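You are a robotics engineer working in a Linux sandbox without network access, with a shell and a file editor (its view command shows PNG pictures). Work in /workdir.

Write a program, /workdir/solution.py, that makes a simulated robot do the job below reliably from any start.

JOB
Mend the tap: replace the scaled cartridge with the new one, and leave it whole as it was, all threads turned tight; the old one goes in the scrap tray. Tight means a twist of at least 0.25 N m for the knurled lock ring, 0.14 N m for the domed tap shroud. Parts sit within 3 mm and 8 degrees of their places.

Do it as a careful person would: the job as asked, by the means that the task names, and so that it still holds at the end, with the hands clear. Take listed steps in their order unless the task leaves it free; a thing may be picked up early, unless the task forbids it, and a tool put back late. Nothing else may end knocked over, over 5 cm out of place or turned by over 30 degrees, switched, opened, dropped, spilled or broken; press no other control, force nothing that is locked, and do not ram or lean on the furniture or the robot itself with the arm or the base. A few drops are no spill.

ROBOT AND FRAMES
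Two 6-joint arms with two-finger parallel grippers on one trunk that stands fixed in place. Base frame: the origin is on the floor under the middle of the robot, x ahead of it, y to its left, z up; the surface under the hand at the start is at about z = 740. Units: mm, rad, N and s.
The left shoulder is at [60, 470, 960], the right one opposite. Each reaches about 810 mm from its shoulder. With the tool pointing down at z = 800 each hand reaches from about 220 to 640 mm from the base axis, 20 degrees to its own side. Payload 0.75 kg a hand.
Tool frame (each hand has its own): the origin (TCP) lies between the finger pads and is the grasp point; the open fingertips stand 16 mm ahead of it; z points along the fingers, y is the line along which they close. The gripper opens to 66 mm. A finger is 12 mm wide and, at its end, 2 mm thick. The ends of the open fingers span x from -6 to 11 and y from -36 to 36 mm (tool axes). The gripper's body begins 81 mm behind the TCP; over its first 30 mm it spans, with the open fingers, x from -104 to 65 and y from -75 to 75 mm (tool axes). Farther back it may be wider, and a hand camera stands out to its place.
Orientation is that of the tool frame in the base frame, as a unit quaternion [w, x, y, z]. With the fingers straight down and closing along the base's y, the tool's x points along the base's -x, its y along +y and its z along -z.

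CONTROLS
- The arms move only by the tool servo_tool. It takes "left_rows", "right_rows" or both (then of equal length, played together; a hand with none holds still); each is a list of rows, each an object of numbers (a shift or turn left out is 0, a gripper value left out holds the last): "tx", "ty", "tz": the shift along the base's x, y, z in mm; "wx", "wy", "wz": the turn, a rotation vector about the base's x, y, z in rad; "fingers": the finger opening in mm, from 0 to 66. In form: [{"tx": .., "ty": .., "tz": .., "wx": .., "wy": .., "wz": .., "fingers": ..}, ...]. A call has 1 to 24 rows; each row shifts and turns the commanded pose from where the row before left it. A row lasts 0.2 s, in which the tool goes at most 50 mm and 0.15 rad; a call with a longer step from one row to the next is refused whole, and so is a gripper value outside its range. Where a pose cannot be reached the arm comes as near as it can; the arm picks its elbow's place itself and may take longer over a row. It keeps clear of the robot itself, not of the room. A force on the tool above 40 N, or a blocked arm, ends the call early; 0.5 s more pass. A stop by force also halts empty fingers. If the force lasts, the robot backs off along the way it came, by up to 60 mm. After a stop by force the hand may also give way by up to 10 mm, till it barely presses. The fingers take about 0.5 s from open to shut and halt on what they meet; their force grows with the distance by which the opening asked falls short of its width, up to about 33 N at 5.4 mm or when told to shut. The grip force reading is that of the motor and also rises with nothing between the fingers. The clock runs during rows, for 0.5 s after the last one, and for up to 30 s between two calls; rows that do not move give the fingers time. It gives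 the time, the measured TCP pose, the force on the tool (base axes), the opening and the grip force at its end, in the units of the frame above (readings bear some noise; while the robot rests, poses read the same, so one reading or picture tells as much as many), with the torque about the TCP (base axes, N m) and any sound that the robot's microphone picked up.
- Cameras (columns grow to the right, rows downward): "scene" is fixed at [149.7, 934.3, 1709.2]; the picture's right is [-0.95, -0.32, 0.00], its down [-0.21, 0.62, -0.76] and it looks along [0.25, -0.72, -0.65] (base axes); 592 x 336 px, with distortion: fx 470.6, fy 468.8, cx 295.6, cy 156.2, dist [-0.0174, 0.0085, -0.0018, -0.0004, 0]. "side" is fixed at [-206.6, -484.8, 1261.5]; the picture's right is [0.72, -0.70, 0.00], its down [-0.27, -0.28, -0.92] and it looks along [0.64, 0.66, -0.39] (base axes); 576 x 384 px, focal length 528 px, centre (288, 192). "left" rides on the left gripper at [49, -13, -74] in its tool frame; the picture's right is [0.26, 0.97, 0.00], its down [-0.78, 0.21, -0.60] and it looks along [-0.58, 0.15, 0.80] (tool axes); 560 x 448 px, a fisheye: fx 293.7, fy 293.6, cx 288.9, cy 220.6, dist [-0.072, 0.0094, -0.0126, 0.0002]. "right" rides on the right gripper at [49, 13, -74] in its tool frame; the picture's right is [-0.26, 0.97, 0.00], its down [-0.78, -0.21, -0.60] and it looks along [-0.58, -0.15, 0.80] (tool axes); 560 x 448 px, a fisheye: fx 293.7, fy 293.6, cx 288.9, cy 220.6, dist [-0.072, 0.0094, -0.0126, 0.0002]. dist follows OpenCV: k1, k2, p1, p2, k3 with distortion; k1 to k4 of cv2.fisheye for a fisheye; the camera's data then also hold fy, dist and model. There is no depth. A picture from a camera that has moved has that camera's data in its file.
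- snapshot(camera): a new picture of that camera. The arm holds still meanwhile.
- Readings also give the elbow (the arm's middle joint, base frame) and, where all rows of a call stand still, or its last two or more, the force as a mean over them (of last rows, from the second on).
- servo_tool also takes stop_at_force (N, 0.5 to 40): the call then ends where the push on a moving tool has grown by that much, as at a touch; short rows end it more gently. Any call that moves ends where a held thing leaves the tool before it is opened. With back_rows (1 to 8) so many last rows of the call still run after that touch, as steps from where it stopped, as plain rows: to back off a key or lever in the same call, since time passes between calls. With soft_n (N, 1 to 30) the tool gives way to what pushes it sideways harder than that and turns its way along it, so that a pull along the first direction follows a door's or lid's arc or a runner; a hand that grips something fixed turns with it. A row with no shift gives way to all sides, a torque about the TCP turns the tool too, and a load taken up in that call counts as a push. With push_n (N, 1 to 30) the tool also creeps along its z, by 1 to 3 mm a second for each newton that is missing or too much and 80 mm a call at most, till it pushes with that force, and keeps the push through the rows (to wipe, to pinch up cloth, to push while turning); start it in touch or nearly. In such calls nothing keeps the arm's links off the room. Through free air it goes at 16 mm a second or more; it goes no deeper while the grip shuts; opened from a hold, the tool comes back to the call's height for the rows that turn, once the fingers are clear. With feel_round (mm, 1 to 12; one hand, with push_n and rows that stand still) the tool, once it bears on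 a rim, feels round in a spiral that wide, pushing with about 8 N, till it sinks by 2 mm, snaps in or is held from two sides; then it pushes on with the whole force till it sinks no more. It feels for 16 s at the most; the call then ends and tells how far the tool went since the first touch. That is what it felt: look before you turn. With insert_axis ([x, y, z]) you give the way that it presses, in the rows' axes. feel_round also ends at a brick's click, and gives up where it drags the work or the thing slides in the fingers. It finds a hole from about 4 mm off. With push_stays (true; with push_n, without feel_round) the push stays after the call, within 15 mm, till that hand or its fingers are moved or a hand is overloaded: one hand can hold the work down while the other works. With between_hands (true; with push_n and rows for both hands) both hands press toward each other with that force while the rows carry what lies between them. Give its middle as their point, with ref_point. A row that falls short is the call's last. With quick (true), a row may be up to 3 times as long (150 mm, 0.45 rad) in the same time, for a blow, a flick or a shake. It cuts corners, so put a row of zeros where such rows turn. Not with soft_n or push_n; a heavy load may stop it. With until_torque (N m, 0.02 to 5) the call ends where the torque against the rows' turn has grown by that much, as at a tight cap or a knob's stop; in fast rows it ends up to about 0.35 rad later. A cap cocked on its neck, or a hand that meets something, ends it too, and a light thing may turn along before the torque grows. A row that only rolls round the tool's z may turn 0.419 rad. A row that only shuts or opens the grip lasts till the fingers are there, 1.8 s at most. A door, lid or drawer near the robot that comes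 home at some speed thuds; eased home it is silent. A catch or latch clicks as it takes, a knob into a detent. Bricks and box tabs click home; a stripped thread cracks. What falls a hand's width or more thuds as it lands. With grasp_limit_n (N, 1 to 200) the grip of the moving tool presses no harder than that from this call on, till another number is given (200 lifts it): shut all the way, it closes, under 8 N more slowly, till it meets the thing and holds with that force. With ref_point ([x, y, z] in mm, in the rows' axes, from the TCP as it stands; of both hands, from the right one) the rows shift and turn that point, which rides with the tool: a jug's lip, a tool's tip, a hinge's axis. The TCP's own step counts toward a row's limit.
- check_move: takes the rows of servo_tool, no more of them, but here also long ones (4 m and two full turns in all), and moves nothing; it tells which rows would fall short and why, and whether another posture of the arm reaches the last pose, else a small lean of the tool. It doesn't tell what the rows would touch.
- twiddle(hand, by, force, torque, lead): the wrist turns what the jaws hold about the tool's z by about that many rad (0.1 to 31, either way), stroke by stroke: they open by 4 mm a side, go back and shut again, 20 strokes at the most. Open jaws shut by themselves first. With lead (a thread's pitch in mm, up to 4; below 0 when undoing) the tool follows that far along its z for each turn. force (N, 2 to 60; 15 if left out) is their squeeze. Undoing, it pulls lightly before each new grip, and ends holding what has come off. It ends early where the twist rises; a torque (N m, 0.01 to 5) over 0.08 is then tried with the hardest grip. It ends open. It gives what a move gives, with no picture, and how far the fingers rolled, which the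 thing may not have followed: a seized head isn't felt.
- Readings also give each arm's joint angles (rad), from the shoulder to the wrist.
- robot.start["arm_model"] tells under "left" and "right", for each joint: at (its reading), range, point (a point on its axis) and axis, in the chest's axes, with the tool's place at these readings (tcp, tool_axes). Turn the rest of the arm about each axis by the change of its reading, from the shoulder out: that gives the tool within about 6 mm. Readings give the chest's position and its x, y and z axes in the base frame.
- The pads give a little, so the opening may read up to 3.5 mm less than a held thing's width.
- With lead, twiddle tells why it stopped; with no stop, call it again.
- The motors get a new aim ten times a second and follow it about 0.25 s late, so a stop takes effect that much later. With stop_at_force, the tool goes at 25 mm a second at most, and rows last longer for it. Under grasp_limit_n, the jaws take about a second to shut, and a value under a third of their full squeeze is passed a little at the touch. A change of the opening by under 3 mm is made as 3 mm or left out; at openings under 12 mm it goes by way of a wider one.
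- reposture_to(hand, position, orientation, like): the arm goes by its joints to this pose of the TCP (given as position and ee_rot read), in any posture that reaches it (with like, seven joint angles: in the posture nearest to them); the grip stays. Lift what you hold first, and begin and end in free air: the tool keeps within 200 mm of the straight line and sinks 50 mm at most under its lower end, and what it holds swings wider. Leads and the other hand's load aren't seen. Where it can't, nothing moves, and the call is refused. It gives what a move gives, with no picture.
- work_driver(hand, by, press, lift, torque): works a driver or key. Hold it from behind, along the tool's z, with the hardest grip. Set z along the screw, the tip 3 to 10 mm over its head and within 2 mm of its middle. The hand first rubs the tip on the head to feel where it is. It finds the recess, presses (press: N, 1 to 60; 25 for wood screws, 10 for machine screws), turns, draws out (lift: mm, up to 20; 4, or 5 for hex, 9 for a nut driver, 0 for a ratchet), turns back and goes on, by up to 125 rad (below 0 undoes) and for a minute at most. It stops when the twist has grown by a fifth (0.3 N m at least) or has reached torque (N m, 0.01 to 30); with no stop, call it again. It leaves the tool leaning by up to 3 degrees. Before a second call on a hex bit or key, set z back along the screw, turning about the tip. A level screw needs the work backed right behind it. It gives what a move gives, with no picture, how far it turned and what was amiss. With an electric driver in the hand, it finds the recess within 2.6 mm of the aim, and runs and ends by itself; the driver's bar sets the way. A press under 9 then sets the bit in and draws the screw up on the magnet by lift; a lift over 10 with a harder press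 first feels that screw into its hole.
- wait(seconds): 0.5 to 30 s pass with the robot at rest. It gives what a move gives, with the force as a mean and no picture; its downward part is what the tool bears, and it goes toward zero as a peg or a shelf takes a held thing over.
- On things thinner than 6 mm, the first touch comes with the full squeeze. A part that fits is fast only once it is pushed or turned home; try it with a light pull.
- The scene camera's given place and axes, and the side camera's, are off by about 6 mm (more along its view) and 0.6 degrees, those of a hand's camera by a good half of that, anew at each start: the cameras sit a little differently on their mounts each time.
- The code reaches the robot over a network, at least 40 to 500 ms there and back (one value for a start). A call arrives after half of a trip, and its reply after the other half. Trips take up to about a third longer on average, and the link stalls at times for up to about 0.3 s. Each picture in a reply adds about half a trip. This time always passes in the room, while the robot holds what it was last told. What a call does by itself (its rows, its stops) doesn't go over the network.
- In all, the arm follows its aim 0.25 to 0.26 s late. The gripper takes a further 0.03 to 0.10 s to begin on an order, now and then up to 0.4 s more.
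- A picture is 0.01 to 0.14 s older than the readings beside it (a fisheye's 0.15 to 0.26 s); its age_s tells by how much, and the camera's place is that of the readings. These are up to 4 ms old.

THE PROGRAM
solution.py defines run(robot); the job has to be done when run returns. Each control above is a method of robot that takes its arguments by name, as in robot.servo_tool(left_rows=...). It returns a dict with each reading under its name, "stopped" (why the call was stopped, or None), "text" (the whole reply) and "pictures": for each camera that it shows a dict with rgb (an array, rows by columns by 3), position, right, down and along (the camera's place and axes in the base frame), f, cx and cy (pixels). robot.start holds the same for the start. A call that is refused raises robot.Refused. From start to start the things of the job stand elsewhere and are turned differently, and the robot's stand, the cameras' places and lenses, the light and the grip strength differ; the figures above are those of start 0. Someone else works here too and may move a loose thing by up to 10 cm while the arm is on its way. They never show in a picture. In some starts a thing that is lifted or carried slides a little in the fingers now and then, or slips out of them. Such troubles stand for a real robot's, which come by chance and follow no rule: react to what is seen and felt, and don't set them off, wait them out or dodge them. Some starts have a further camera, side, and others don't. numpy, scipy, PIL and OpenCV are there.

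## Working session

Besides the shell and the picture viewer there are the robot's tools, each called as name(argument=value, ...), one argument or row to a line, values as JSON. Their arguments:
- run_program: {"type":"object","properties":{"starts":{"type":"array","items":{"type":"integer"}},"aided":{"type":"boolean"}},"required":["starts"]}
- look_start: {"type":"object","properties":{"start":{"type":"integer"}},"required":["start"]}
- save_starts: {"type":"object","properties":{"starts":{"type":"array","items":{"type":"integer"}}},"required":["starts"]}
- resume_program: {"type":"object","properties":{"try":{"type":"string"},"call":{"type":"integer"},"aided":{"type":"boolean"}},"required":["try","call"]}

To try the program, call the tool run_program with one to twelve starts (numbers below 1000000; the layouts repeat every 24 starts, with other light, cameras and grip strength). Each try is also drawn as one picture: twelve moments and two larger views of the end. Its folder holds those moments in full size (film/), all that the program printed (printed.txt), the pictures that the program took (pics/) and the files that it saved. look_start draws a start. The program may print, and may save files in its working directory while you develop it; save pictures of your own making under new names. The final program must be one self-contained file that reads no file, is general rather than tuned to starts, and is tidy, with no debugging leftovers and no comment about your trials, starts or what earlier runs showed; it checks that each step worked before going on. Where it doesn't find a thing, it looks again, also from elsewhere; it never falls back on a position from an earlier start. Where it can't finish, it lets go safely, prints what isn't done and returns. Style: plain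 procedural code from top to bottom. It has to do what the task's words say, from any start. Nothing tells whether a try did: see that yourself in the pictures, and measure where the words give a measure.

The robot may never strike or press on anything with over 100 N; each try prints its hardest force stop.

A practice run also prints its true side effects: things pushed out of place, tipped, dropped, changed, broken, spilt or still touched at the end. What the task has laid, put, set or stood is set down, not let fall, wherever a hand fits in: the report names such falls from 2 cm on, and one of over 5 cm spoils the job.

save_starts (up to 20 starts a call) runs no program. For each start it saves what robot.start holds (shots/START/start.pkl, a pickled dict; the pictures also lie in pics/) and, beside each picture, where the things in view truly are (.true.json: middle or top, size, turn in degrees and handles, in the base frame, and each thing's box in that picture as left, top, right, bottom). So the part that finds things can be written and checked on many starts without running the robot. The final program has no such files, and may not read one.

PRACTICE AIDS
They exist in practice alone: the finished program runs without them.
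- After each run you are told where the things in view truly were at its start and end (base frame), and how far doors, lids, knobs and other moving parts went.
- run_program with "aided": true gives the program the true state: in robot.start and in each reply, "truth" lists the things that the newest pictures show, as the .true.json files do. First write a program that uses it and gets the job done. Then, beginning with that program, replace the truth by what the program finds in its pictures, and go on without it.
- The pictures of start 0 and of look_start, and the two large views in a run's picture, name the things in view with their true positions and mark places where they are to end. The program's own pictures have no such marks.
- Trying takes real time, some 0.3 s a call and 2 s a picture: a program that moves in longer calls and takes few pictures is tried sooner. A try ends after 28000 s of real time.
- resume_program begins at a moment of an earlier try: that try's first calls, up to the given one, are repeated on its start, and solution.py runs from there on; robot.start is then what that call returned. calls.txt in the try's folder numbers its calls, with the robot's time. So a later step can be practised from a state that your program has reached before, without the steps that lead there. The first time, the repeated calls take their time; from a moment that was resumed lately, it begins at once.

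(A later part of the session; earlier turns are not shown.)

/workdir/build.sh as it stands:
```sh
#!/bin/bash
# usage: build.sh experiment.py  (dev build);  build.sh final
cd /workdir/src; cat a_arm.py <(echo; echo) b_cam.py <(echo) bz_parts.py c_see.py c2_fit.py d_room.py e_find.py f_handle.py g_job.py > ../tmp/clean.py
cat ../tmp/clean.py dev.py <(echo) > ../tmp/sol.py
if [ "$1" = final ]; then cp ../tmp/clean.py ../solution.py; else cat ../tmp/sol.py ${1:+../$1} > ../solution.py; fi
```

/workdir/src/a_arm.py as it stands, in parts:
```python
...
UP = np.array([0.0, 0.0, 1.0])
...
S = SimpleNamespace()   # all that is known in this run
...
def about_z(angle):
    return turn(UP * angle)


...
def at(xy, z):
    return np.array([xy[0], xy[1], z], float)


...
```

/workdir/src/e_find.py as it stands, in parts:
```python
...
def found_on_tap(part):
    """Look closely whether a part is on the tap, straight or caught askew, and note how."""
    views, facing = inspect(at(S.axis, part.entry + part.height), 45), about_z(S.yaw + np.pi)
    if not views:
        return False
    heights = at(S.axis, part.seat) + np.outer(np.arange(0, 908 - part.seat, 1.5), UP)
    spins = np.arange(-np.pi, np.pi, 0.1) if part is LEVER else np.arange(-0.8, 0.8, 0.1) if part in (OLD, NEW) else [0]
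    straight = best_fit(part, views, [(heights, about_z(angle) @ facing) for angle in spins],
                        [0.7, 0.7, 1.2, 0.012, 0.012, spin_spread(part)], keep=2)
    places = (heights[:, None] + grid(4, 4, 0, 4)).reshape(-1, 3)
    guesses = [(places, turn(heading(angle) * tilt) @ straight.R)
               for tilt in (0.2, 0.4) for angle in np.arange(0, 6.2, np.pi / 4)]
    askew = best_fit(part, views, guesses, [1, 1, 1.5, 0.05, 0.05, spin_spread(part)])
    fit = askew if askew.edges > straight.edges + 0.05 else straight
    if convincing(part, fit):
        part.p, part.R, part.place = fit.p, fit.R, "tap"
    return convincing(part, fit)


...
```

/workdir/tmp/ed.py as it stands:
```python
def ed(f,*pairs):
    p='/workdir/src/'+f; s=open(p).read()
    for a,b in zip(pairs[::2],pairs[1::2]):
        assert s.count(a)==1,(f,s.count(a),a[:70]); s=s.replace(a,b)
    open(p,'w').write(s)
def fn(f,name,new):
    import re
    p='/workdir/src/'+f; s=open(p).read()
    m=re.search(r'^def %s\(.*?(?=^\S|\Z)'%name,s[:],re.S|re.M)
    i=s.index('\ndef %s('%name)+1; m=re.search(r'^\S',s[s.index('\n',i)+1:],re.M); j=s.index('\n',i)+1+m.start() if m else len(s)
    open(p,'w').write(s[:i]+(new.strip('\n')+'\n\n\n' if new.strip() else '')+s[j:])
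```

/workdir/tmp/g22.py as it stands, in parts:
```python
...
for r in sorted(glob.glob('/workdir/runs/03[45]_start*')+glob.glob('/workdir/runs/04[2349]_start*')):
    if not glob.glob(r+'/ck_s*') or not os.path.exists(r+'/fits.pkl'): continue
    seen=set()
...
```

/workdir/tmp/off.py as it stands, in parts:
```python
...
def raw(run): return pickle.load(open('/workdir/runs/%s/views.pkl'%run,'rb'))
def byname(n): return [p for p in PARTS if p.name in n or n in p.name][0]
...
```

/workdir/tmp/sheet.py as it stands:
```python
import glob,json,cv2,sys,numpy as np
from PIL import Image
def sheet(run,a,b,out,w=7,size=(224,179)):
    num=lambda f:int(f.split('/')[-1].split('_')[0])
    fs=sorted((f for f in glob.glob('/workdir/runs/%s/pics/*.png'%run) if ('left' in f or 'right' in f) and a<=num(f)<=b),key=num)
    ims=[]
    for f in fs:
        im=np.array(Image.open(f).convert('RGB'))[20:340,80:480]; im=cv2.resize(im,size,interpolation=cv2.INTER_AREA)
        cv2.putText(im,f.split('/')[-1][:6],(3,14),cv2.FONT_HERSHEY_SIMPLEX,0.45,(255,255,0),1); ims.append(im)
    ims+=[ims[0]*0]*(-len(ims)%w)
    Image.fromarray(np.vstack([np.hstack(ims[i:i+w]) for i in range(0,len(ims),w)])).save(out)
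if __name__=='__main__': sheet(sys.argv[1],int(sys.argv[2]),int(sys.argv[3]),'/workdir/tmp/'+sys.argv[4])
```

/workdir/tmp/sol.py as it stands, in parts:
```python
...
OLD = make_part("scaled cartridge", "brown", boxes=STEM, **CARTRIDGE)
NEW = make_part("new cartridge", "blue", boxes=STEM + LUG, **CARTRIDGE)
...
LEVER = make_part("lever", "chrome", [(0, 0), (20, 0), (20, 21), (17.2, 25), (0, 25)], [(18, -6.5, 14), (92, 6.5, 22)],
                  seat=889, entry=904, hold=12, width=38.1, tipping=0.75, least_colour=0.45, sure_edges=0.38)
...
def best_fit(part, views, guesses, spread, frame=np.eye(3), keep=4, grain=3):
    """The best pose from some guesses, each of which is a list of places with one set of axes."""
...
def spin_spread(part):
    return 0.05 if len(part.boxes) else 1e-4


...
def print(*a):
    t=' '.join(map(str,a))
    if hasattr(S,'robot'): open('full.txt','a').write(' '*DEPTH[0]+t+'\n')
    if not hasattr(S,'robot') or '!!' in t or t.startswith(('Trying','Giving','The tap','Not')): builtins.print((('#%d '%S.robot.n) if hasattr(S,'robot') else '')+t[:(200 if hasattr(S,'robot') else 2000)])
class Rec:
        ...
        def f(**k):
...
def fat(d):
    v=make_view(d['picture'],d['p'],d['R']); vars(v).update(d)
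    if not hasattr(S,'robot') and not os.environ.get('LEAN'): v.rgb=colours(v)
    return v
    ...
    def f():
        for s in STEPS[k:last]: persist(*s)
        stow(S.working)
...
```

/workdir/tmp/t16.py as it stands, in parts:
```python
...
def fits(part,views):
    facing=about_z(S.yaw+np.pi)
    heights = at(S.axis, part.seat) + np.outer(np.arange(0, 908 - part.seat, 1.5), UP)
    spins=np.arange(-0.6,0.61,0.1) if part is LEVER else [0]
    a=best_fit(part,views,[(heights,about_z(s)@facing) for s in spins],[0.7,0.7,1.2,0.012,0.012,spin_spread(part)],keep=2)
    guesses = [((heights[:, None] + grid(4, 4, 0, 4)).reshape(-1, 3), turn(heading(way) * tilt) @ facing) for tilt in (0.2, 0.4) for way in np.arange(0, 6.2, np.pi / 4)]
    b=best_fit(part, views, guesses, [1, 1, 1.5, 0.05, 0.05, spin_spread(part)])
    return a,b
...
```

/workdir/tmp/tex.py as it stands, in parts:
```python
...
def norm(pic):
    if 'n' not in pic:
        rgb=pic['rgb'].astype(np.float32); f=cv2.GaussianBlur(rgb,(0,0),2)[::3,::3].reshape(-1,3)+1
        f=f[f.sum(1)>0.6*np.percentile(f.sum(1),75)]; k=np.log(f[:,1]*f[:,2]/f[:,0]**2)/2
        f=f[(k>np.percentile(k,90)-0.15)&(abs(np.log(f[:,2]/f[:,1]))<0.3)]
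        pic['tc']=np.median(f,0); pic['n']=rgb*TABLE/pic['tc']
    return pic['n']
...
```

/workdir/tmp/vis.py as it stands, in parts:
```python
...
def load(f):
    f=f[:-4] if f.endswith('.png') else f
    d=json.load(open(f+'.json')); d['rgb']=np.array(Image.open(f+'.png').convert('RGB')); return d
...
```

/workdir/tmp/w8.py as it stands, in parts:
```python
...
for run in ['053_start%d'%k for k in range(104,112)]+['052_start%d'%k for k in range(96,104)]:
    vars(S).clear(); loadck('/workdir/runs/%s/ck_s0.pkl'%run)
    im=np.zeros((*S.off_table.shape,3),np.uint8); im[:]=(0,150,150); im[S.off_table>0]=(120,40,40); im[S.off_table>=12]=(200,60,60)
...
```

View /workdir/runs/057_start1021/film.png

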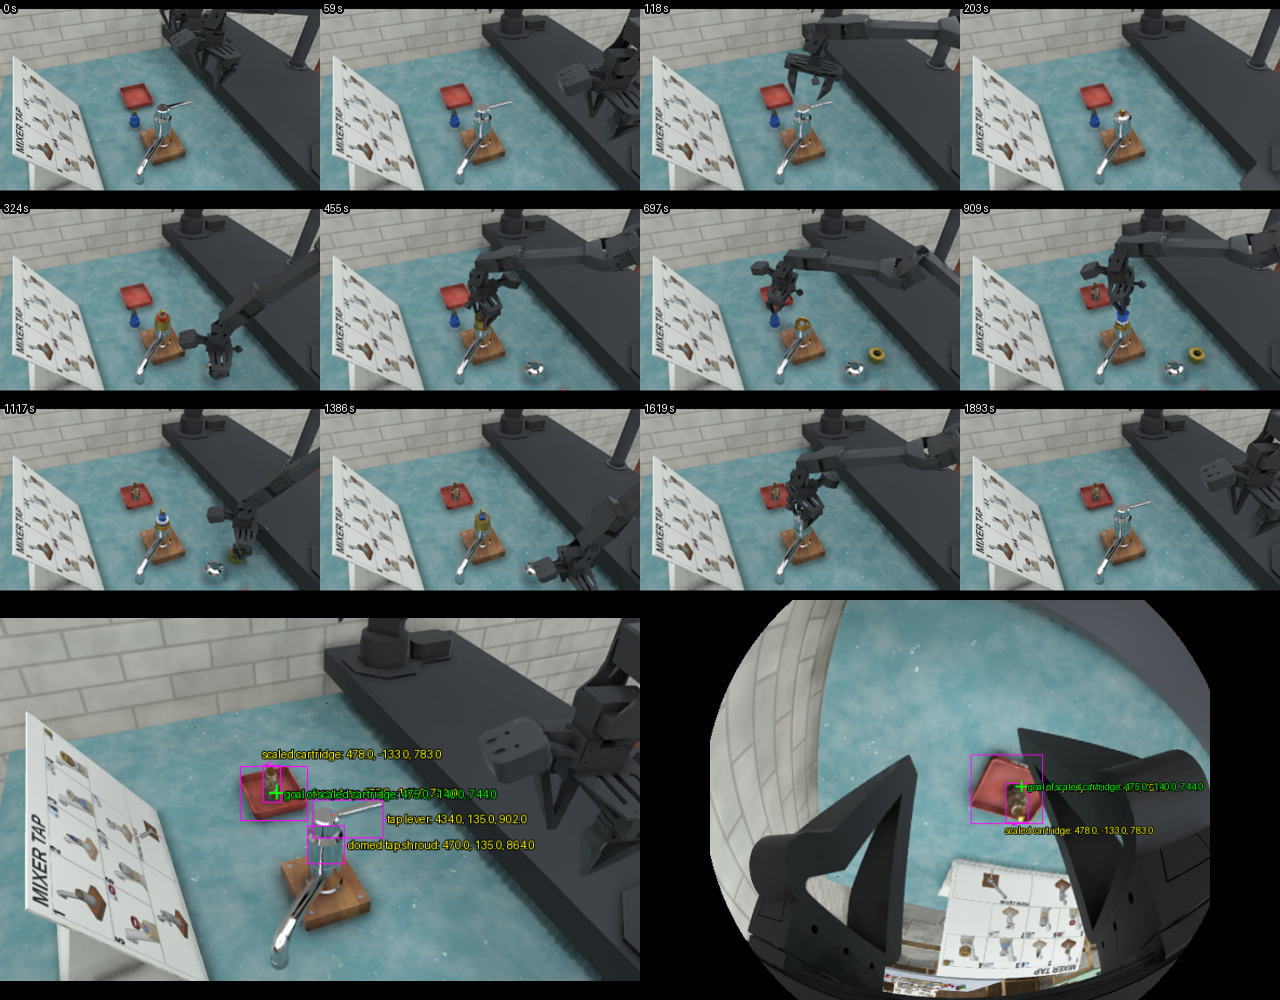

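```bash
cd /workdir/tmp; ls ../runs/057_start1022/pics/*_left.png | sed 's/.*\///;s/_left.png//' | sort -n | tr '\n' ' '; python sheet.py 057_start1022 700 1000 g1.png
```

```text
000 006 009 011 014 016 019 021 024 026 029 059 063 068 095 105 205 215 235 244 300 307 331 340 369 379 429 432 435 441 458 471 510 513 516 521 538 549 563 566 570 575 599 613 699 702 706 711 729 738 751 754 757 781 790 798 802 805 811 824 837 847 855 864 869 872 875 880 892 905 925 928 931 936 951 965 1032 1035 1039 1044 1065 1070 1104 1107 1110 
```

View /workdir/tmp/g1.png

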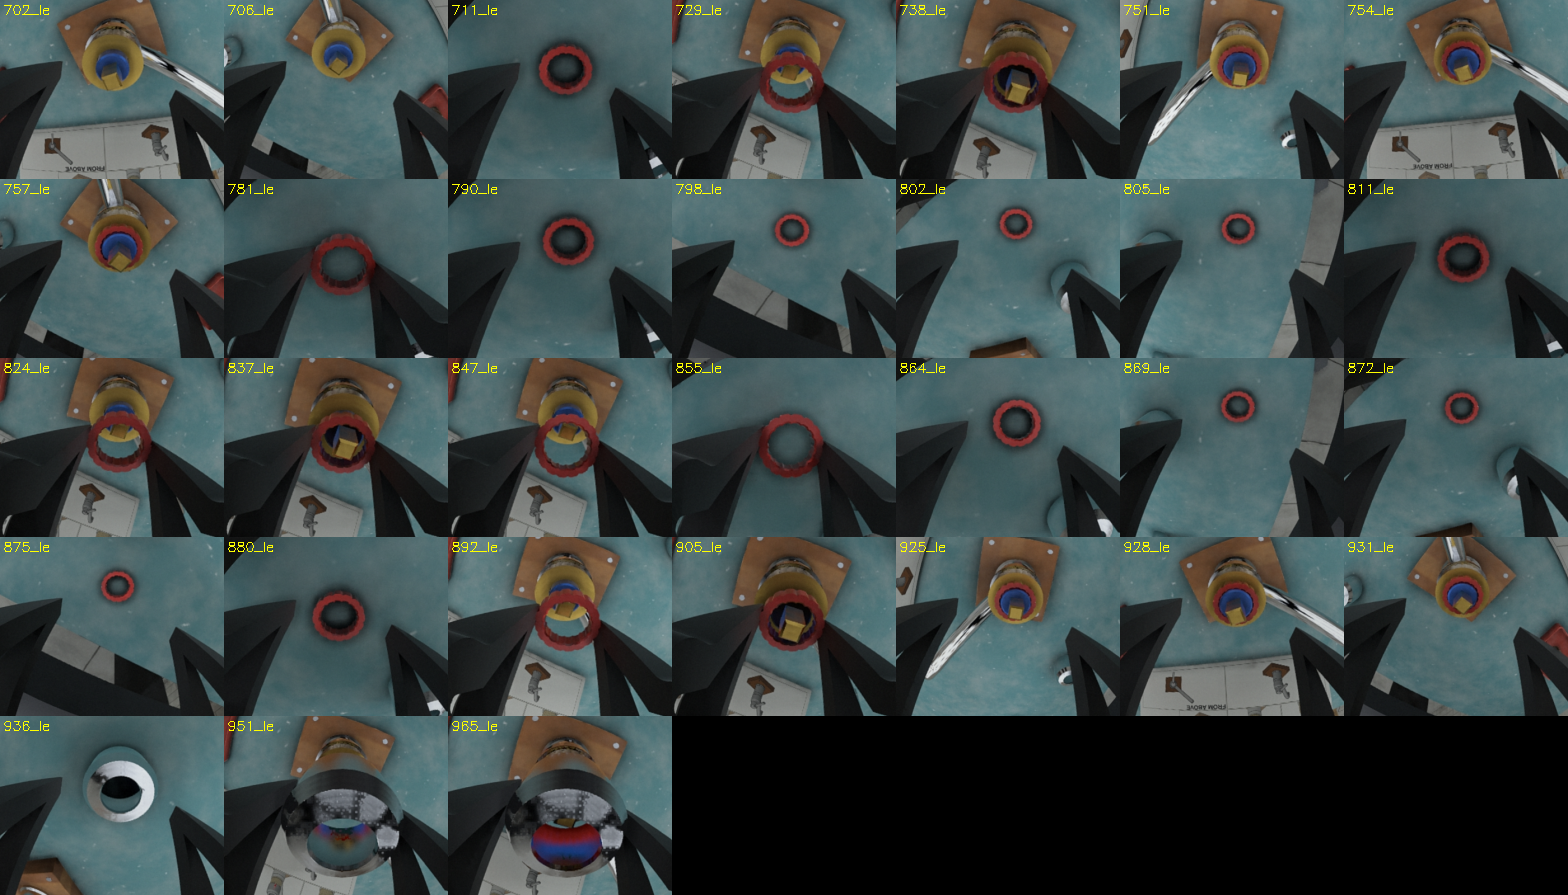

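```bash
cd /workdir/runs; grep -h "fit found_on_tap hot limit ring.* OK" 04[2-9]_*/full.txt 05*/full.txt 034*/full.txt 035*/full.txt | sed 's/.*OK //' | cut -c1-130; echo; grep -hE "fit see_load (hot limit|thrust)" 04[2-9]_*/full.txt 05*/full.txt | awk '{for(i=1;i<=NF;i++) if($i=="tilt"){print $3, int($(i+1)/2)*2; break}}' | sort | uniq -c | sort -k2,2 -k3n
```

```text
e 0.47 c 0.57 mid [478.6 141.3 876.8] tilt 0.1 moved [ 0.4 -0.7  0.3] | true d [-0.4  0.7 -0.8] tilt 0
e 0.45 c 0.51 mid [468.9 146.  877. ] tilt 0.1 moved [ 0.  -0.3  0.5] | true d [-0.   0.3 -1. ] tilt 0
e 0.44 c 0.51 mid [471.8 121.6 878.2] tilt 0.1 moved [-0.  -0.9  1.7] | true d [-0.  -0.1 -2.2] tilt 0
e 0.44 c 0.52 mid [514.6 128.9 877.3] tilt 0.0 moved [-0.5 -0.6  0.8] | true d [-0.5  0.6 -1.3] tilt 0
e 0.46 c 0.54 mid [462.3  80.1 876.8] tilt 0.0 moved [ 0.3 -0.3  0.3] | true d [-0.3  0.3 -0.8] tilt 0
e 0.44 c 0.53 mid [517.3 133.5 876.9] tilt 0.1 moved [ 0.  -0.   0.4] | true d [-0.   0.  -0.9] tilt 0
e 0.44 c 0.54 mid [478.3 136.  876.9] tilt 0.2 moved [ 0.5 -0.6  0.4] | true d [-0.5 -0.4 -0.9] tilt 0
e 0.45 c 0.54 mid [470.1 131.3 877. ] tilt 0.1 moved [-0.4  0.4  0.5] | true d [-0.6  0.6 -1. ] tilt 0
e 0.44 c 0.55 mid [485.5 140.9 877.3] tilt 0.1 moved [-0.1 -0.1  0.8] | true d [ 0.1  0.1 -1.3] tilt 0
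e 0.45 c 0.53 mid [485.9 140.2 877.6] tilt 0.1 moved [ 0.3 -0.8  1.1] 
e 0.41 c 0.52 mid [457.9 123.8 877.4] tilt 0.0 moved [-0.6 -0.1  0.9] 
e 0.46 c 0.56 mid [474.5 142.6 877.1] tilt 0.1 moved [ 0.2 -0.   0.6] | true d [-0.2  0.  -1.1] tilt 0
e 0.46 c 0.54 mid [475.7 138.1 877.5] tilt 0.1 moved [-0.5 -0.   1. ] | true d [-0.5  0.  -1.5] tilt 0
e 0.44 c 0.54 mid [467.4 128.8 877.2] tilt 0.1 moved [-0.2  0.1  0.7] | true d [ 0.2 -0.1 -1.2] tilt 0
e 0.45 c 0.52 mid [458.8 123.5 877.1] tilt 0.0 moved [-0.2 -0.1  0.6] | true d [ 0.2  0.1 -1.1] tilt 0
e 0.52 c 0.74 mid [468.5 129.6 883.1] tilt 14.9 moved [  0.1   0.3 -48.4] | true d [ 0.2  0.1 -0.1] tilt 17
e 0.46 c 0.56 mid [467.2 130.4 876.7] tilt 0.1 moved [-0.5 -0.3  0.2] | true d [-0.5  0.3 -0.7] tilt 0
e 0.45 c 0.51 mid [478.7 135.8 877.1] tilt 0.1 moved [ 0.4 -0.7  0.6] | true d [-0.4 -0.3 -1.1] tilt 0
e 0.45 c 0.55 mid [471.5 131.4 877. ] tilt 0.1 moved [0.  0.3 0.5] | true d [-0.   0.7 -1. ] tilt 0
e 0.46 c 0.50 mid [485.5 142.1 877. ] tilt 0.0 moved [ 0.  -0.1  0.5] | true d [-0.   0.1 -1. ] tilt 0
e 0.44 c 0.55 mid [462.6 126.  877.4] tilt 0.1 moved [-0.2 -0.1  0.9] | true d [ 0.2  0.1 -1.4] tilt 0
e 0.41 c 0.52 mid [476.7 147.  877.8] tilt 0.0 moved [-0.3 -0.3  1.3] | true d [ 0.3  0.3 -1.8] tilt 0
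e 0.45 c 0.51 mid [481.  142.9 877.6] tilt 0.1 moved [-0.5 -0.6  1.1] | true d [-0.5  0.6 -1.6] tilt 0
e 0.45 c 0.54 mid [481.8 137.  877.2] tilt 0.0 moved [ 0.2 -0.1  0.7] | true d [-0.2  0.1 -1.2] tilt 0
e 0.45 c 0.48 mid [518.1 129.7 877.4] tilt 0.1 moved [ 0.  -0.5  0.9] | true d [-0.   0.5 -1.4] tilt 0
e 0.45 c 0.50 mid [474.6 138.3 877.3] tilt 0.1 moved [ 0.  -0.3  0.8] | true d [-0.   0.3 -1.3] tilt 0
e 0.44 c 0.52 mid [517.8 132.9 877.2] tilt 0.0 moved [ 0.7 -0.4  0.7] | true d [ 0.3 -0.6 -1.2] tilt 180
e 0.46 c 0.55 mid [468.3 146.2 876.6] tilt 0.1 moved [ 0.1 -0.7  0.1] | true d [-0.1 -0.3 -0.6] tilt 180
e 0.47 c 0.48 mid [470.2 133.2 877.4] tilt 0.0 moved [-0.2 -0.1  0.9] | true d [ 0.2  0.1 -1.4] tilt 0
e 0.45 c 0.54 mid [471.3 121.6 877.2] tilt 0.0 moved [ 0.1 -1.1  0.7] | true d [-0.1  0.1 -1.2] tilt 0
e 0.46 c 0.51 mid [474.9 142.2 877.6] tilt 0.0 moved [-0.1 -0.2  1.1] | true d [ 0.1  0.2 -1.6] tilt 0
e 0.44 c 0.54 mid [461.9  80.7 876.7] tilt 0.0 moved [-0.1  0.   0.2] | true d [ 0.1 -0.  -0.7] tilt 0
e 0.47 c 0.53 mid [468.9 130.2 877.6] tilt 0.1 moved [ 0.4 -0.8  1.1] | true d [ 0.6 -0.2 -1.6] tilt 0
e 0.43 c 0.50 mid [477.9 136.  879.9] tilt 0.1 moved [ 0.  -0.4  3.4] | true d [-0.  -0.6 -3.9] tilt 0
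e 0.47 c 0.50 mid [478.  135.7 876.9] tilt 0.1 moved [ 0.1 -0.8  0.4] | true d [-0.1 -0.2 -0.9] tilt 0
e 0.44 c 0.52 mid [471.4 130.3 877. ] tilt 0.1 moved [-0.  -0.2  0.5] | true d [ 0.   0.2 -1. ] tilt 0
e 0.46 c 0.50 mid [485.8 140.9 877.3] tilt 0.1 moved [ 0.1 -0.5  0.8] | true d [-0.1  0.5 -1.3] tilt 0
e 0.45 c 0.52 mid [474.2 141.8 877. ] tilt 0.1 moved [ 0.3 -0.7  0.5] | true d [-0.3 -0.3 -1. ] tilt 0
e 0.45 c 0.53 mid [475.3 138.8 877. ] tilt 0.1 moved [-0.4  0.1  0.5] | true d [-0.6 -0.1 -1. ] tilt 0
e 0.48 c 0.51 mid [467.4 128.4 876.9] tilt 0.0 moved [-0.3  0.2  0.4] | true d [ 0.3 -0.2 -0.9] tilt 0
e 0.45 c 0.54 mid [458.2 123.4 877.1] tilt 0.0 moved [-0.3 -0.4  0.6] | true d [ 0.3  0.4 -1.1] tilt 0
e 0.46 c 0.49 mid [481.2 143.  877.1] tilt 0.1 moved [ 0.1 -0.5  0.6] | true d [-0.1  0.5 -1.1] tilt 0
e 0.45 c 0.49 mid [463.7 132.7 877.1] tilt 0.1 moved [-0.5 -0.1  0.6] | true d [-0.5  0.1 -1.1] tilt 0
e 0.48 c 0.53 mid [482.2 137.3 877.5] tilt 0.1 moved [ 0. -0.  1.] | true d [-0.   0.  -1.5] tilt 0
e 0.44 c 0.50 mid [518.2 130.9 877.6] tilt 0.1 moved [ 0.  -0.3  1.1] | true d [-0.   0.3 -1.6] tilt 0

    198 hot 0
      2 hot 2
      2 hot 4
      2 hot 8
      1 hot 14
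    111 thrust 0
      3 thrust 2
      2 thrust 4
      1 thrust 14
      2 thrust 18
      3 thrust 22
      1 thrust 24
      1 thrust 26
      1 thrust 28
```

```bash
cd /workdir/tmp; python - <<'EOF'
import cv2,numpy as np
from PIL import Image
rows=[]
for ids,box in (((751,754,757),(90,230,190,370)),((925,928,931),(70,210,190,370)),((738,837,905),(100,250,200,370))):
    ims=[]
    for i in ids:
        im=np.array(Image.open('/workdir/runs/057_start1022/pics/%03d_left.png'%i).convert('RGB')).astype(np.float32)
        red=(im[...,0]>1.6*im[...,1])&(im[...,1]<1.25*im[...,2]+5)&(im[...,0]>60); y,x=np.median(np.argwhere(red[:260,180:400]),0)+[0,180]
        M=np.float32([[3.5,0,240-3.5*x],[0,3.5,240-3.5*y]])
        ims.append(cv2.putText(np.clip(cv2.warpAffine(im,M,(480,480),flags=cv2.INTER_CUBIC)*1.5,0,255).astype(np.uint8),str(i),(4,16),0,0.6,(255,255,0)))
    rows.append(np.hstack(ims))
Image.fromarray(np.vstack(rows)).save('g1.png')
EOF
```

```text
(no output)
```

View /workdir/tmp/g1.png

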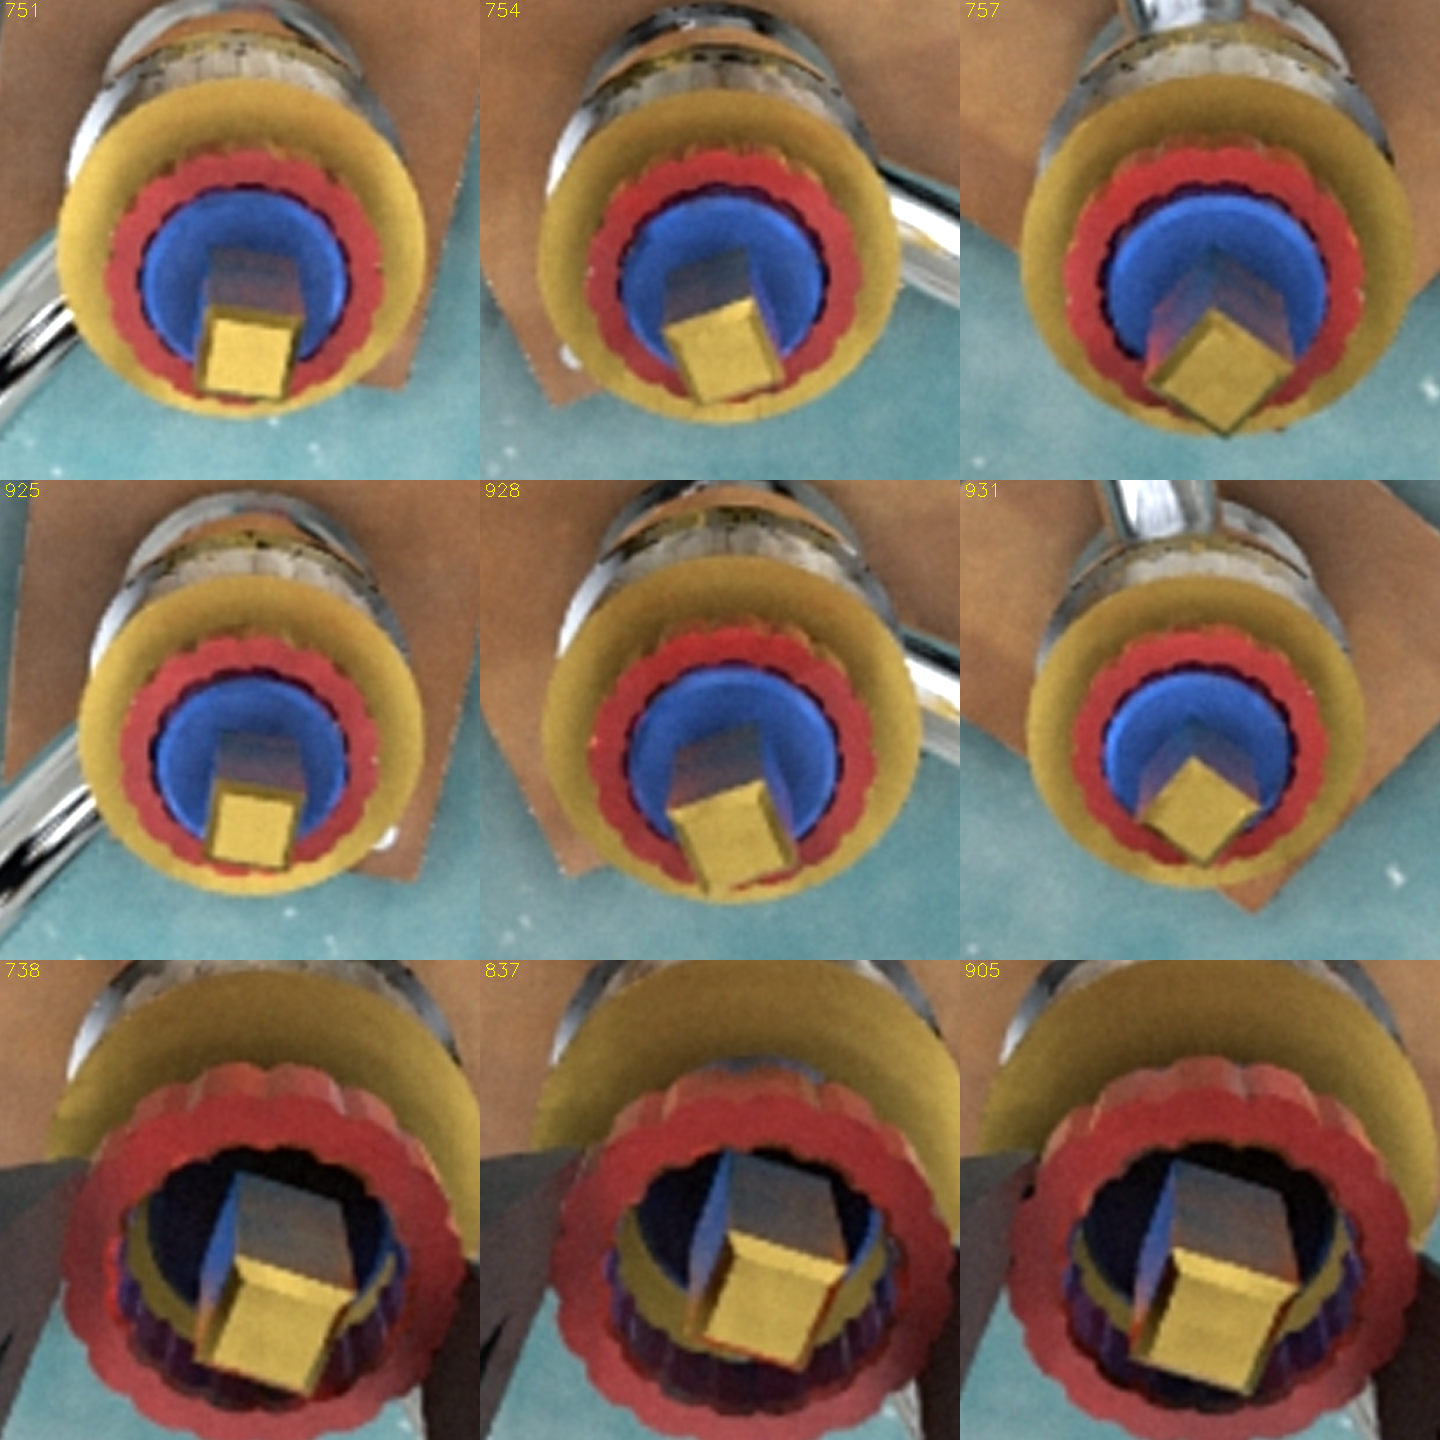

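```bash
cd /workdir/tmp; grep -l "mid \[477.9 136.  879.9\]" ../runs/*/full.txt; cat > x12.py <<'EOF'
from off import *
import off as O, os
def variant(part,views,split):
    facing=about_z(S.yaw+np.pi)
    heights = at(S.axis, part.seat) + np.outer(np.arange(0, 908 - part.seat, 1.5), UP)
    spins = np.arange(-np.pi, np.pi, 0.1) if part is LEVER else np.arange(-0.8, 0.8, 0.1) if part in (OLD, NEW) else [0]
    groups=(heights[:1],heights) if split else (heights,)
    return best_fit(part, views, [(g, about_z(a) @ facing) for g in groups for a in spins],[0.7, 0.7, 1.2, 0.012, 0.012, spin_spread(part)], keep=3 if split else 2)
runs=sorted(glob.glob('/workdir/runs/05[236]_*'))[int(sys.argv[1])::2]
for d in runs:
    run=d.split('/')[-1]
    c=pickle.load(open(d+'/ck_s0.pkl','rb'))[1]; S.axis,S.yaw=c['axis'],c['yaw']; V=raw(run)
    for who,name,i,ok,p,R,e,col,t in pickle.load(open(d+'/fits.pkl','rb')):
        if who=='found_on_tap' and ok:
            part=byname(name); views=[fat(v) for v in V[max(0,i-2):i+1] if v['tag'].startswith('inspect')]
            a,b=variant(part,views,0),variant(part,views,1)
            print(run,name[:8].replace(' ','_'),'old dz %.1f e %.3f | new dz %.1f e %.3f'%(a.p[2]-part.seat,a.edges,b.p[2]-part.seat,b.edges),'DIFF' if abs(a.p[2]-b.p[2])>0.5 else '', 'true %.1f'%(t[0][2]-part.height/2-part.seat) if t else '')
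EOF
(timeout 560 python -u x12.py 0 > o3.txt 2>&1 &  timeout 560 python -u x12.py 1 > o4.txt 2>&1; wait); cat o3.txt o4.txt | wc -l; grep -hE "DIFF|Error" o3.txt o4.txt; cat o3.txt o4.txt | awk '{n[$2]++; if($11>m[$2]&&$11<5)m[$2]=$11} END{for(k in n)print k,n[k],m[k]}'
```

```text
../runs/034_start73/full.txt
123
052_start102 hot_limi old dz 0.7 e 0.436 | new dz 0.2 e 0.438 DIFF true -0.5
053_start104 hot_limi old dz 0.9 e 0.445 | new dz 0.3 e 0.449 DIFF true -0.5
053_start110 new_cart old dz 0.7 e 0.439 | new dz 0.0 e 0.441 DIFF true 0.0
052_start101 lock_rin old dz 0.8 e 0.410 | new dz 0.1 e 0.416 DIFF true -0.4
053_start105 hot_limi old dz 1.3 e 0.406 | new dz 0.3 e 0.412 DIFF true -0.5
053_start107 hot_limi old dz 1.1 e 0.453 | new dz 0.4 e 0.457 DIFF true -0.5
056_start113 lock_rin old dz 1.4 e 0.192 | new dz -0.2 e 0.203 DIFF true 29.6
056_start117 lock_rin old dz 0.7 e 0.430 | new dz -0.0 e 0.435 DIFF true -0.4
056_start117 hot_limi old dz 1.1 e 0.458 | new dz 0.3 e 0.462 DIFF true -0.5
shroud 21 3.2
hot_limi 21 0.6
lock_rin 21 0.6
new_cart 21 
lever 18 0.5
thrust_w 21 
```

```bash
cd /workdir/tmp; cat o3.txt o4.txt | awk '$11>1.2'; sed "s#'/workdir/runs/05\[236\]_\*'#'/workdir/runs/034_start7[3]'#; s/if v\['tag'\].startswith('inspect')//" x12.py > x13.py; python x13.py 0; cat > e_8.py <<'EOF'
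from ed import *
ed('e_find.py','''    straight = best_fit(part, views, [(heights, about_z(angle) @ facing) for angle in spins],
                        [0.7, 0.7, 1.2, 0.012, 0.012, spin_spread(part)], keep=2)
''','''    guesses = [(places, about_z(angle) @ facing) for places in (heights[:1], heights) for angle in spins]
    straight = best_fit(part, views, guesses, [0.7, 0.7, 1.2, 0.012, 0.012, spin_spread(part)], keep=3)
''')
EOF
python e_8.py; cd ..; ./build.sh final; awk 'length>120' solution.py; diff solution.py tmp/final_v2.py; cp solution.py tmp/final_v3.py
```

```text
052_start96 hot_limi old dz 5.9 e 0.414 | new dz 5.9 e 0.414  true 6.5
056_start116 shroud old dz 3.2 e 0.550 | new dz 3.2 e 0.550  true 3.4
053_start109 thrust_w old dz 17.6 e 0.332 | new dz 17.6 e 0.332  true 17.0
034_start73 new_cart old dz -0.9 e 0.423 | new dz -0.9 e 0.423  true 0.0
034_start73 thrust_w old dz -0.4 e 0.415 | new dz -0.4 e 0.415  true 0.0
034_start73 lock_rin old dz 0.2 e 0.432 | new dz -0.1 e 0.434  true -0.4
034_start73 hot_limi old dz 3.4 e 0.425 | new dz -0.1 e 0.444 DIFF true -0.5
034_start73 hot_limi old dz 0.4 e 0.466 | new dz -0.1 e 0.469  true -0.5
034_start73 shroud old dz -0.5 e 0.584 | new dz -0.5 e 0.584  true 0.4
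034_start73 lever old dz -0.5 e 0.395 | new dz -0.5 e 0.395  true 0.5
1124,1125c1124,1125
<     guesses = [(places, about_z(angle) @ facing) for places in (heights[:1], heights) for angle in spins]
<     straight = best_fit(part, views, guesses, [0.7, 0.7, 1.2, 0.012, 0.012, spin_spread(part)], keep=3)
---
>     straight = best_fit(part, views, [(heights, about_z(angle) @ facing) for angle in spins],
>                         [0.7, 0.7, 1.2, 0.012, 0.012, spin_spread(part)], keep=2)
```

run_program(
  starts=[1024,1025,1026,1027,1028,1029,1030,1031],
  aided=false,
)

```text
start 1024: the program ran to its end; ended at 1500 s after 841 calls; force stops 0; side effects: none; picture: runs/058_start1024/film.png
truly, at the start (base frame, mm): new cartridge middle [412.0, 273.0, 779.0], turned -67.0 degrees; domed tap shroud middle [470.0, 135.0, 864.0], turned -90.0 degrees; tap lever middle [434.0, 135.0, 902.0], turned -90.0 degrees; scrap tray top [475.0, -140.0, 744.0], turned -90.0 degrees; scrap tray middle [475.0, -140.0, 751.0], turned -90.0 degrees
truly, at the end (base frame, mm): new cartridge middle [468.0, 135.0, 865.0], turned -90.0 degrees; domed tap shroud middle [470.0, 135.0, 864.0], turned 171.0 degrees; tap lever middle [434.0, 136.0, 902.0], turned -91.0 degrees; scaled cartridge middle [479.0, -136.0, 783.0], turned -174.0 degrees; scrap tray top [475.0, -140.0, 744.0], turned -90.0 degrees; scrap tray middle [475.0, -140.0, 751.0], turned -90.0 degrees
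Trying again: the part slipped out of the fingers.
The tap is mended.

start 1025: the program ran to its end; ended at 2110 s after 1059 calls; force stops 1, the hardest at 40 N; side effects: none; picture: runs/058_start1025/film.png
truly, at the start (base frame, mm): new cartridge middle [421.0, 263.0, 779.0], turned -107.0 degrees; domed tap shroud middle [520.0, 135.0, 864.0], turned -90.0 degrees; tap lever middle [484.0, 135.0, 902.0], turned -90.0 degrees; scrap tray top [525.0, -140.0, 744.0], turned -90.0 degrees; scrap tray middle [525.0, -140.0, 751.0], turned -90.0 degrees
truly, at the end (base frame, mm): new cartridge middle [518.0, 135.0, 865.0], turned -93.0 degrees; domed tap shroud middle [520.0, 135.0, 864.0], turned 96.0 degrees; tap lever middle [484.0, 135.0, 902.0], turned -90.0 degrees; scaled cartridge middle [526.0, -138.0, 783.0], turned -164.0 degrees; scrap tray top [525.0, -140.0, 744.0], turned -90.0 degrees; scrap tray middle [525.0, -140.0, 751.0], turned -90.0 degrees
Trying again: the thrust washer is not where it was.
Trying again: the hot limit ring has turned in the fingers.
The tap is mended.

start 1026: the program ran to its end; ended at 1471 s after 823 calls; force stops 0; side effects: none; picture: runs/058_start1026/film.png
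truly, at the start (base frame, mm): new cartridge middle [309.0, 92.0, 779.0], turned 177.0 degrees; domed tap shroud middle [470.0, 135.0, 864.0], turned -90.0 degrees; tap lever middle [434.0, 135.0, 902.0], turned -90.0 degrees; scrap tray top [508.0, -77.0, 744.0], turned 150.0 degrees; scrap tray middle [508.0, -77.0, 751.0], turned 150.0 degrees
truly, at the end (base frame, mm): new cartridge middle [469.0, 135.0, 865.0], turned -87.0 degrees; domed tap shroud middle [470.0, 135.0, 864.0], turned 180.0 degrees; tap lever middle [434.0, 134.0, 902.0], turned -89.0 degrees; scaled cartridge middle [510.0, -74.0, 783.0], turned -167.0 degrees; scrap tray top [508.0, -77.0, 744.0], turned 150.0 degrees; scrap tray middle [508.0, -77.0, 751.0], turned 150.0 degrees
Trying again: the thrust washer has turned in the fingers.
The tap is mended.

start 1027: the program ran to its end; ended at 1526 s after 831 calls; force stops 1, the hardest at 40 N; side effects: none; picture: runs/058_start1027/film.png
truly, at the start (base frame, mm): new cartridge middle [593.0, -58.0, 779.0], turned 33.0 degrees; domed tap shroud middle [470.0, 135.0, 864.0], turned -90.0 degrees; tap lever middle [434.0, 135.0, 902.0], turned -90.0 degrees; scrap tray top [475.0, -140.0, 744.0], turned -90.0 degrees; scrap tray middle [475.0, -140.0, 751.0], turned -90.0 degrees
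truly, at the end (base frame, mm): new cartridge middle [469.0, 135.0, 865.0], turned -86.0 degrees; domed tap shroud middle [470.0, 135.0, 864.0], turned -177.0 degrees; tap lever middle [434.0, 134.0, 902.0], turned -89.0 degrees; scaled cartridge middle [474.0, -139.0, 783.0], turned -169.0 degrees; scrap tray top [475.0, -140.0, 744.0], turned -90.0 degrees; scrap tray middle [475.0, -140.0, 751.0], turned -90.0 degrees
The tap is mended.

start 1028: the program ran to its end; ended at 1864 s after 1012 calls; force stops 0; side effects: none; picture: runs/058_start1028/film.png
truly, at the start (base frame, mm): new cartridge middle [317.0, 177.0, 779.0], turned 2.0 degrees; domed tap shroud middle [470.0, 135.0, 864.0], turned -90.0 degrees; tap lever middle [434.0, 135.0, 902.0], turned -90.0 degrees; scrap tray top [475.0, -140.0, 744.0], turned -90.0 degrees; scrap tray middle [475.0, -140.0, 751.0], turned -90.0 degrees; tap leaflet middle [675.0, 57.0, 873.0], turned -90.0 degrees
truly, at the end (base frame, mm): new cartridge middle [469.0, 135.0, 865.0], turned -89.0 degrees; domed tap shroud middle [470.0, 135.0, 864.0], turned 162.0 degrees; tap lever middle [434.0, 135.0, 902.0], turned -90.0 degrees; scaled cartridge middle [479.0, -134.0, 783.0], turned -171.0 degrees; scrap tray top [475.0, -140.0, 744.0], turned -90.0 degrees; scrap tray middle [475.0, -140.0, 751.0], turned -90.0 degrees
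Trying again: the thrust washer has turned in the fingers.
Trying again: the thrust washer has turned in the fingers.
Trying again: the hot limit ring is not where it was.
Trying again: the shroud has turned in the fingers.
The tap is mended.

start 1029: the program ran to its end; ended at 1829 s after 954 calls; force stops 1, the hardest at 40 N; side effects: none; picture: runs/058_start1029/film.png
truly, at the start (base frame, mm): new cartridge middle [449.0, 12.0, 779.0], turned 132.0 degrees; domed tap shroud middle [470.0, 135.0, 864.0], turned -90.0 degrees; tap lever middle [434.0, 135.0, 902.0], turned -90.0 degrees; scrap tray top [475.0, -140.0, 744.0], turned -90.0 degrees; scrap tray middle [475.0, -140.0, 751.0], turned -90.0 degrees
truly, at the end (base frame, mm): new cartridge middle [468.0, 135.0, 865.0], turned -89.0 degrees; domed tap shroud middle [470.0, 135.0, 864.0], turned 178.0 degrees; tap lever middle [434.0, 133.0, 902.0], turned -87.0 degrees; scaled cartridge middle [477.0, -136.0, 783.0], turned -169.0 degrees; scrap tray top [475.0, -140.0, 744.0], turned -90.0 degrees; scrap tray middle [475.0, -140.0, 751.0], turned -90.0 degrees
Trying again: the thrust washer has turned in the fingers.
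Trying again: the lock ring is not where it was.
The tap is mended.

start 1030: the program ran to its end; ended at 1873 s after 1002 calls; force stops 1, the hardest at 40 N; side effects: none; picture: runs/058_start1030/film.png
truly, at the start (base frame, mm): new cartridge middle [366.0, 121.0, 779.0], turned 140.0 degrees; domed tap shroud middle [520.0, 135.0, 864.0], turned -90.0 degrees; tap lever middle [484.0, 135.0, 902.0], turned -90.0 degrees; scrap tray top [529.0, -31.0, 744.0], turned -70.0 degrees; scrap tray middle [529.0, -31.0, 751.0], turned -70.0 degrees
truly, at the end (base frame, mm): new cartridge middle [518.0, 135.0, 865.0], turned -90.0 degrees; domed tap shroud middle [520.0, 135.0, 864.0], turned -180.0 degrees; tap lever middle [484.0, 135.0, 902.0], turned -90.0 degrees; scaled cartridge middle [527.0, -32.0, 783.0], turned -165.0 degrees; scrap tray top [529.0, -31.0, 744.0], turned -70.0 degrees
Trying again: the hot limit ring has turned in the fingers.
Trying again: the lever is not where it was.
The tap is mended.

start 1031: the program ran to its end; ended at 1541 s after 802 calls; force stops 0; side effects: none; picture: runs/058_start1031/film.png
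truly, at the start (base frame, mm): new cartridge middle [453.0, 169.0, 779.0], turned 123.0 degrees; domed tap shroud middle [470.0, 85.0, 864.0], turned -90.0 degrees; tap lever middle [434.0, 85.0, 902.0], turned -90.0 degrees; scrap tray top [526.0, -96.0, 744.0], turned -7.0 degrees; scrap tray middle [526.0, -96.0, 751.0], turned -7.0 degrees
truly, at the end (base frame, mm): new cartridge middle [468.0, 85.0, 865.0], turned -90.0 degrees; domed tap shroud middle [470.0, 85.0, 864.0], turned -178.0 degrees; tap lever middle [434.0, 86.0, 902.0], turned -91.0 degrees; scaled cartridge middle [529.0, -93.0, 783.0], turned -173.0 degrees; scrap tray top [526.0, -96.0, 744.0], turned -7.0 degrees; scrap tray middle [526.0, -96.0, 751.0], turned -7.0 degrees
The tap is mended.
```

```bash
cd /workdir/tmp; cat > x14.py <<'EOF'
import glob,json,cv2,sys,re,numpy as np
from PIL import Image
rows=[]
for d in sorted(glob.glob('/workdir/runs/%s_*'%sys.argv[1])):
    num=lambda f:int(f.split('/')[-1].split('_')[0])
    fs=sorted(glob.glob(d+'/pics/*_left.png'),key=num); n=[num(f) for f in fs]
    pos=np.array([json.load(open(f[:-3]+'json'))['position'] for f in fs])
    axis=pos[-3:,:2].mean(0); ims=[]; i=14
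    while i<len(fs)-2:
        if n[i+2]-n[i]<=9 and np.linalg.norm(pos[i:i+3,:2].mean(0)-axis)<20 and pos[i,2]>970:
            im=np.array(Image.open(fs[i+1]).convert('RGB'))[30:290,150:410]
            im=np.ascontiguousarray(cv2.resize(im,(200,200),interpolation=cv2.INTER_AREA)); cv2.putText(im,'%s #%d'%(d[-4:],n[i+1]),(3,14),0,0.45,(255,255,0),1); ims.append(im); i+=3
        else: i+=1
    ims=ims[-7:]; rows.append(np.hstack(ims+[ims[0]*0]*(7-len(ims))))
Image.fromarray(np.vstack(rows)).save('g1.png')
EOF
python x14.py 058; python sheet.py 058_start1028 440 960 g2.png
```

```text
(no output)
```

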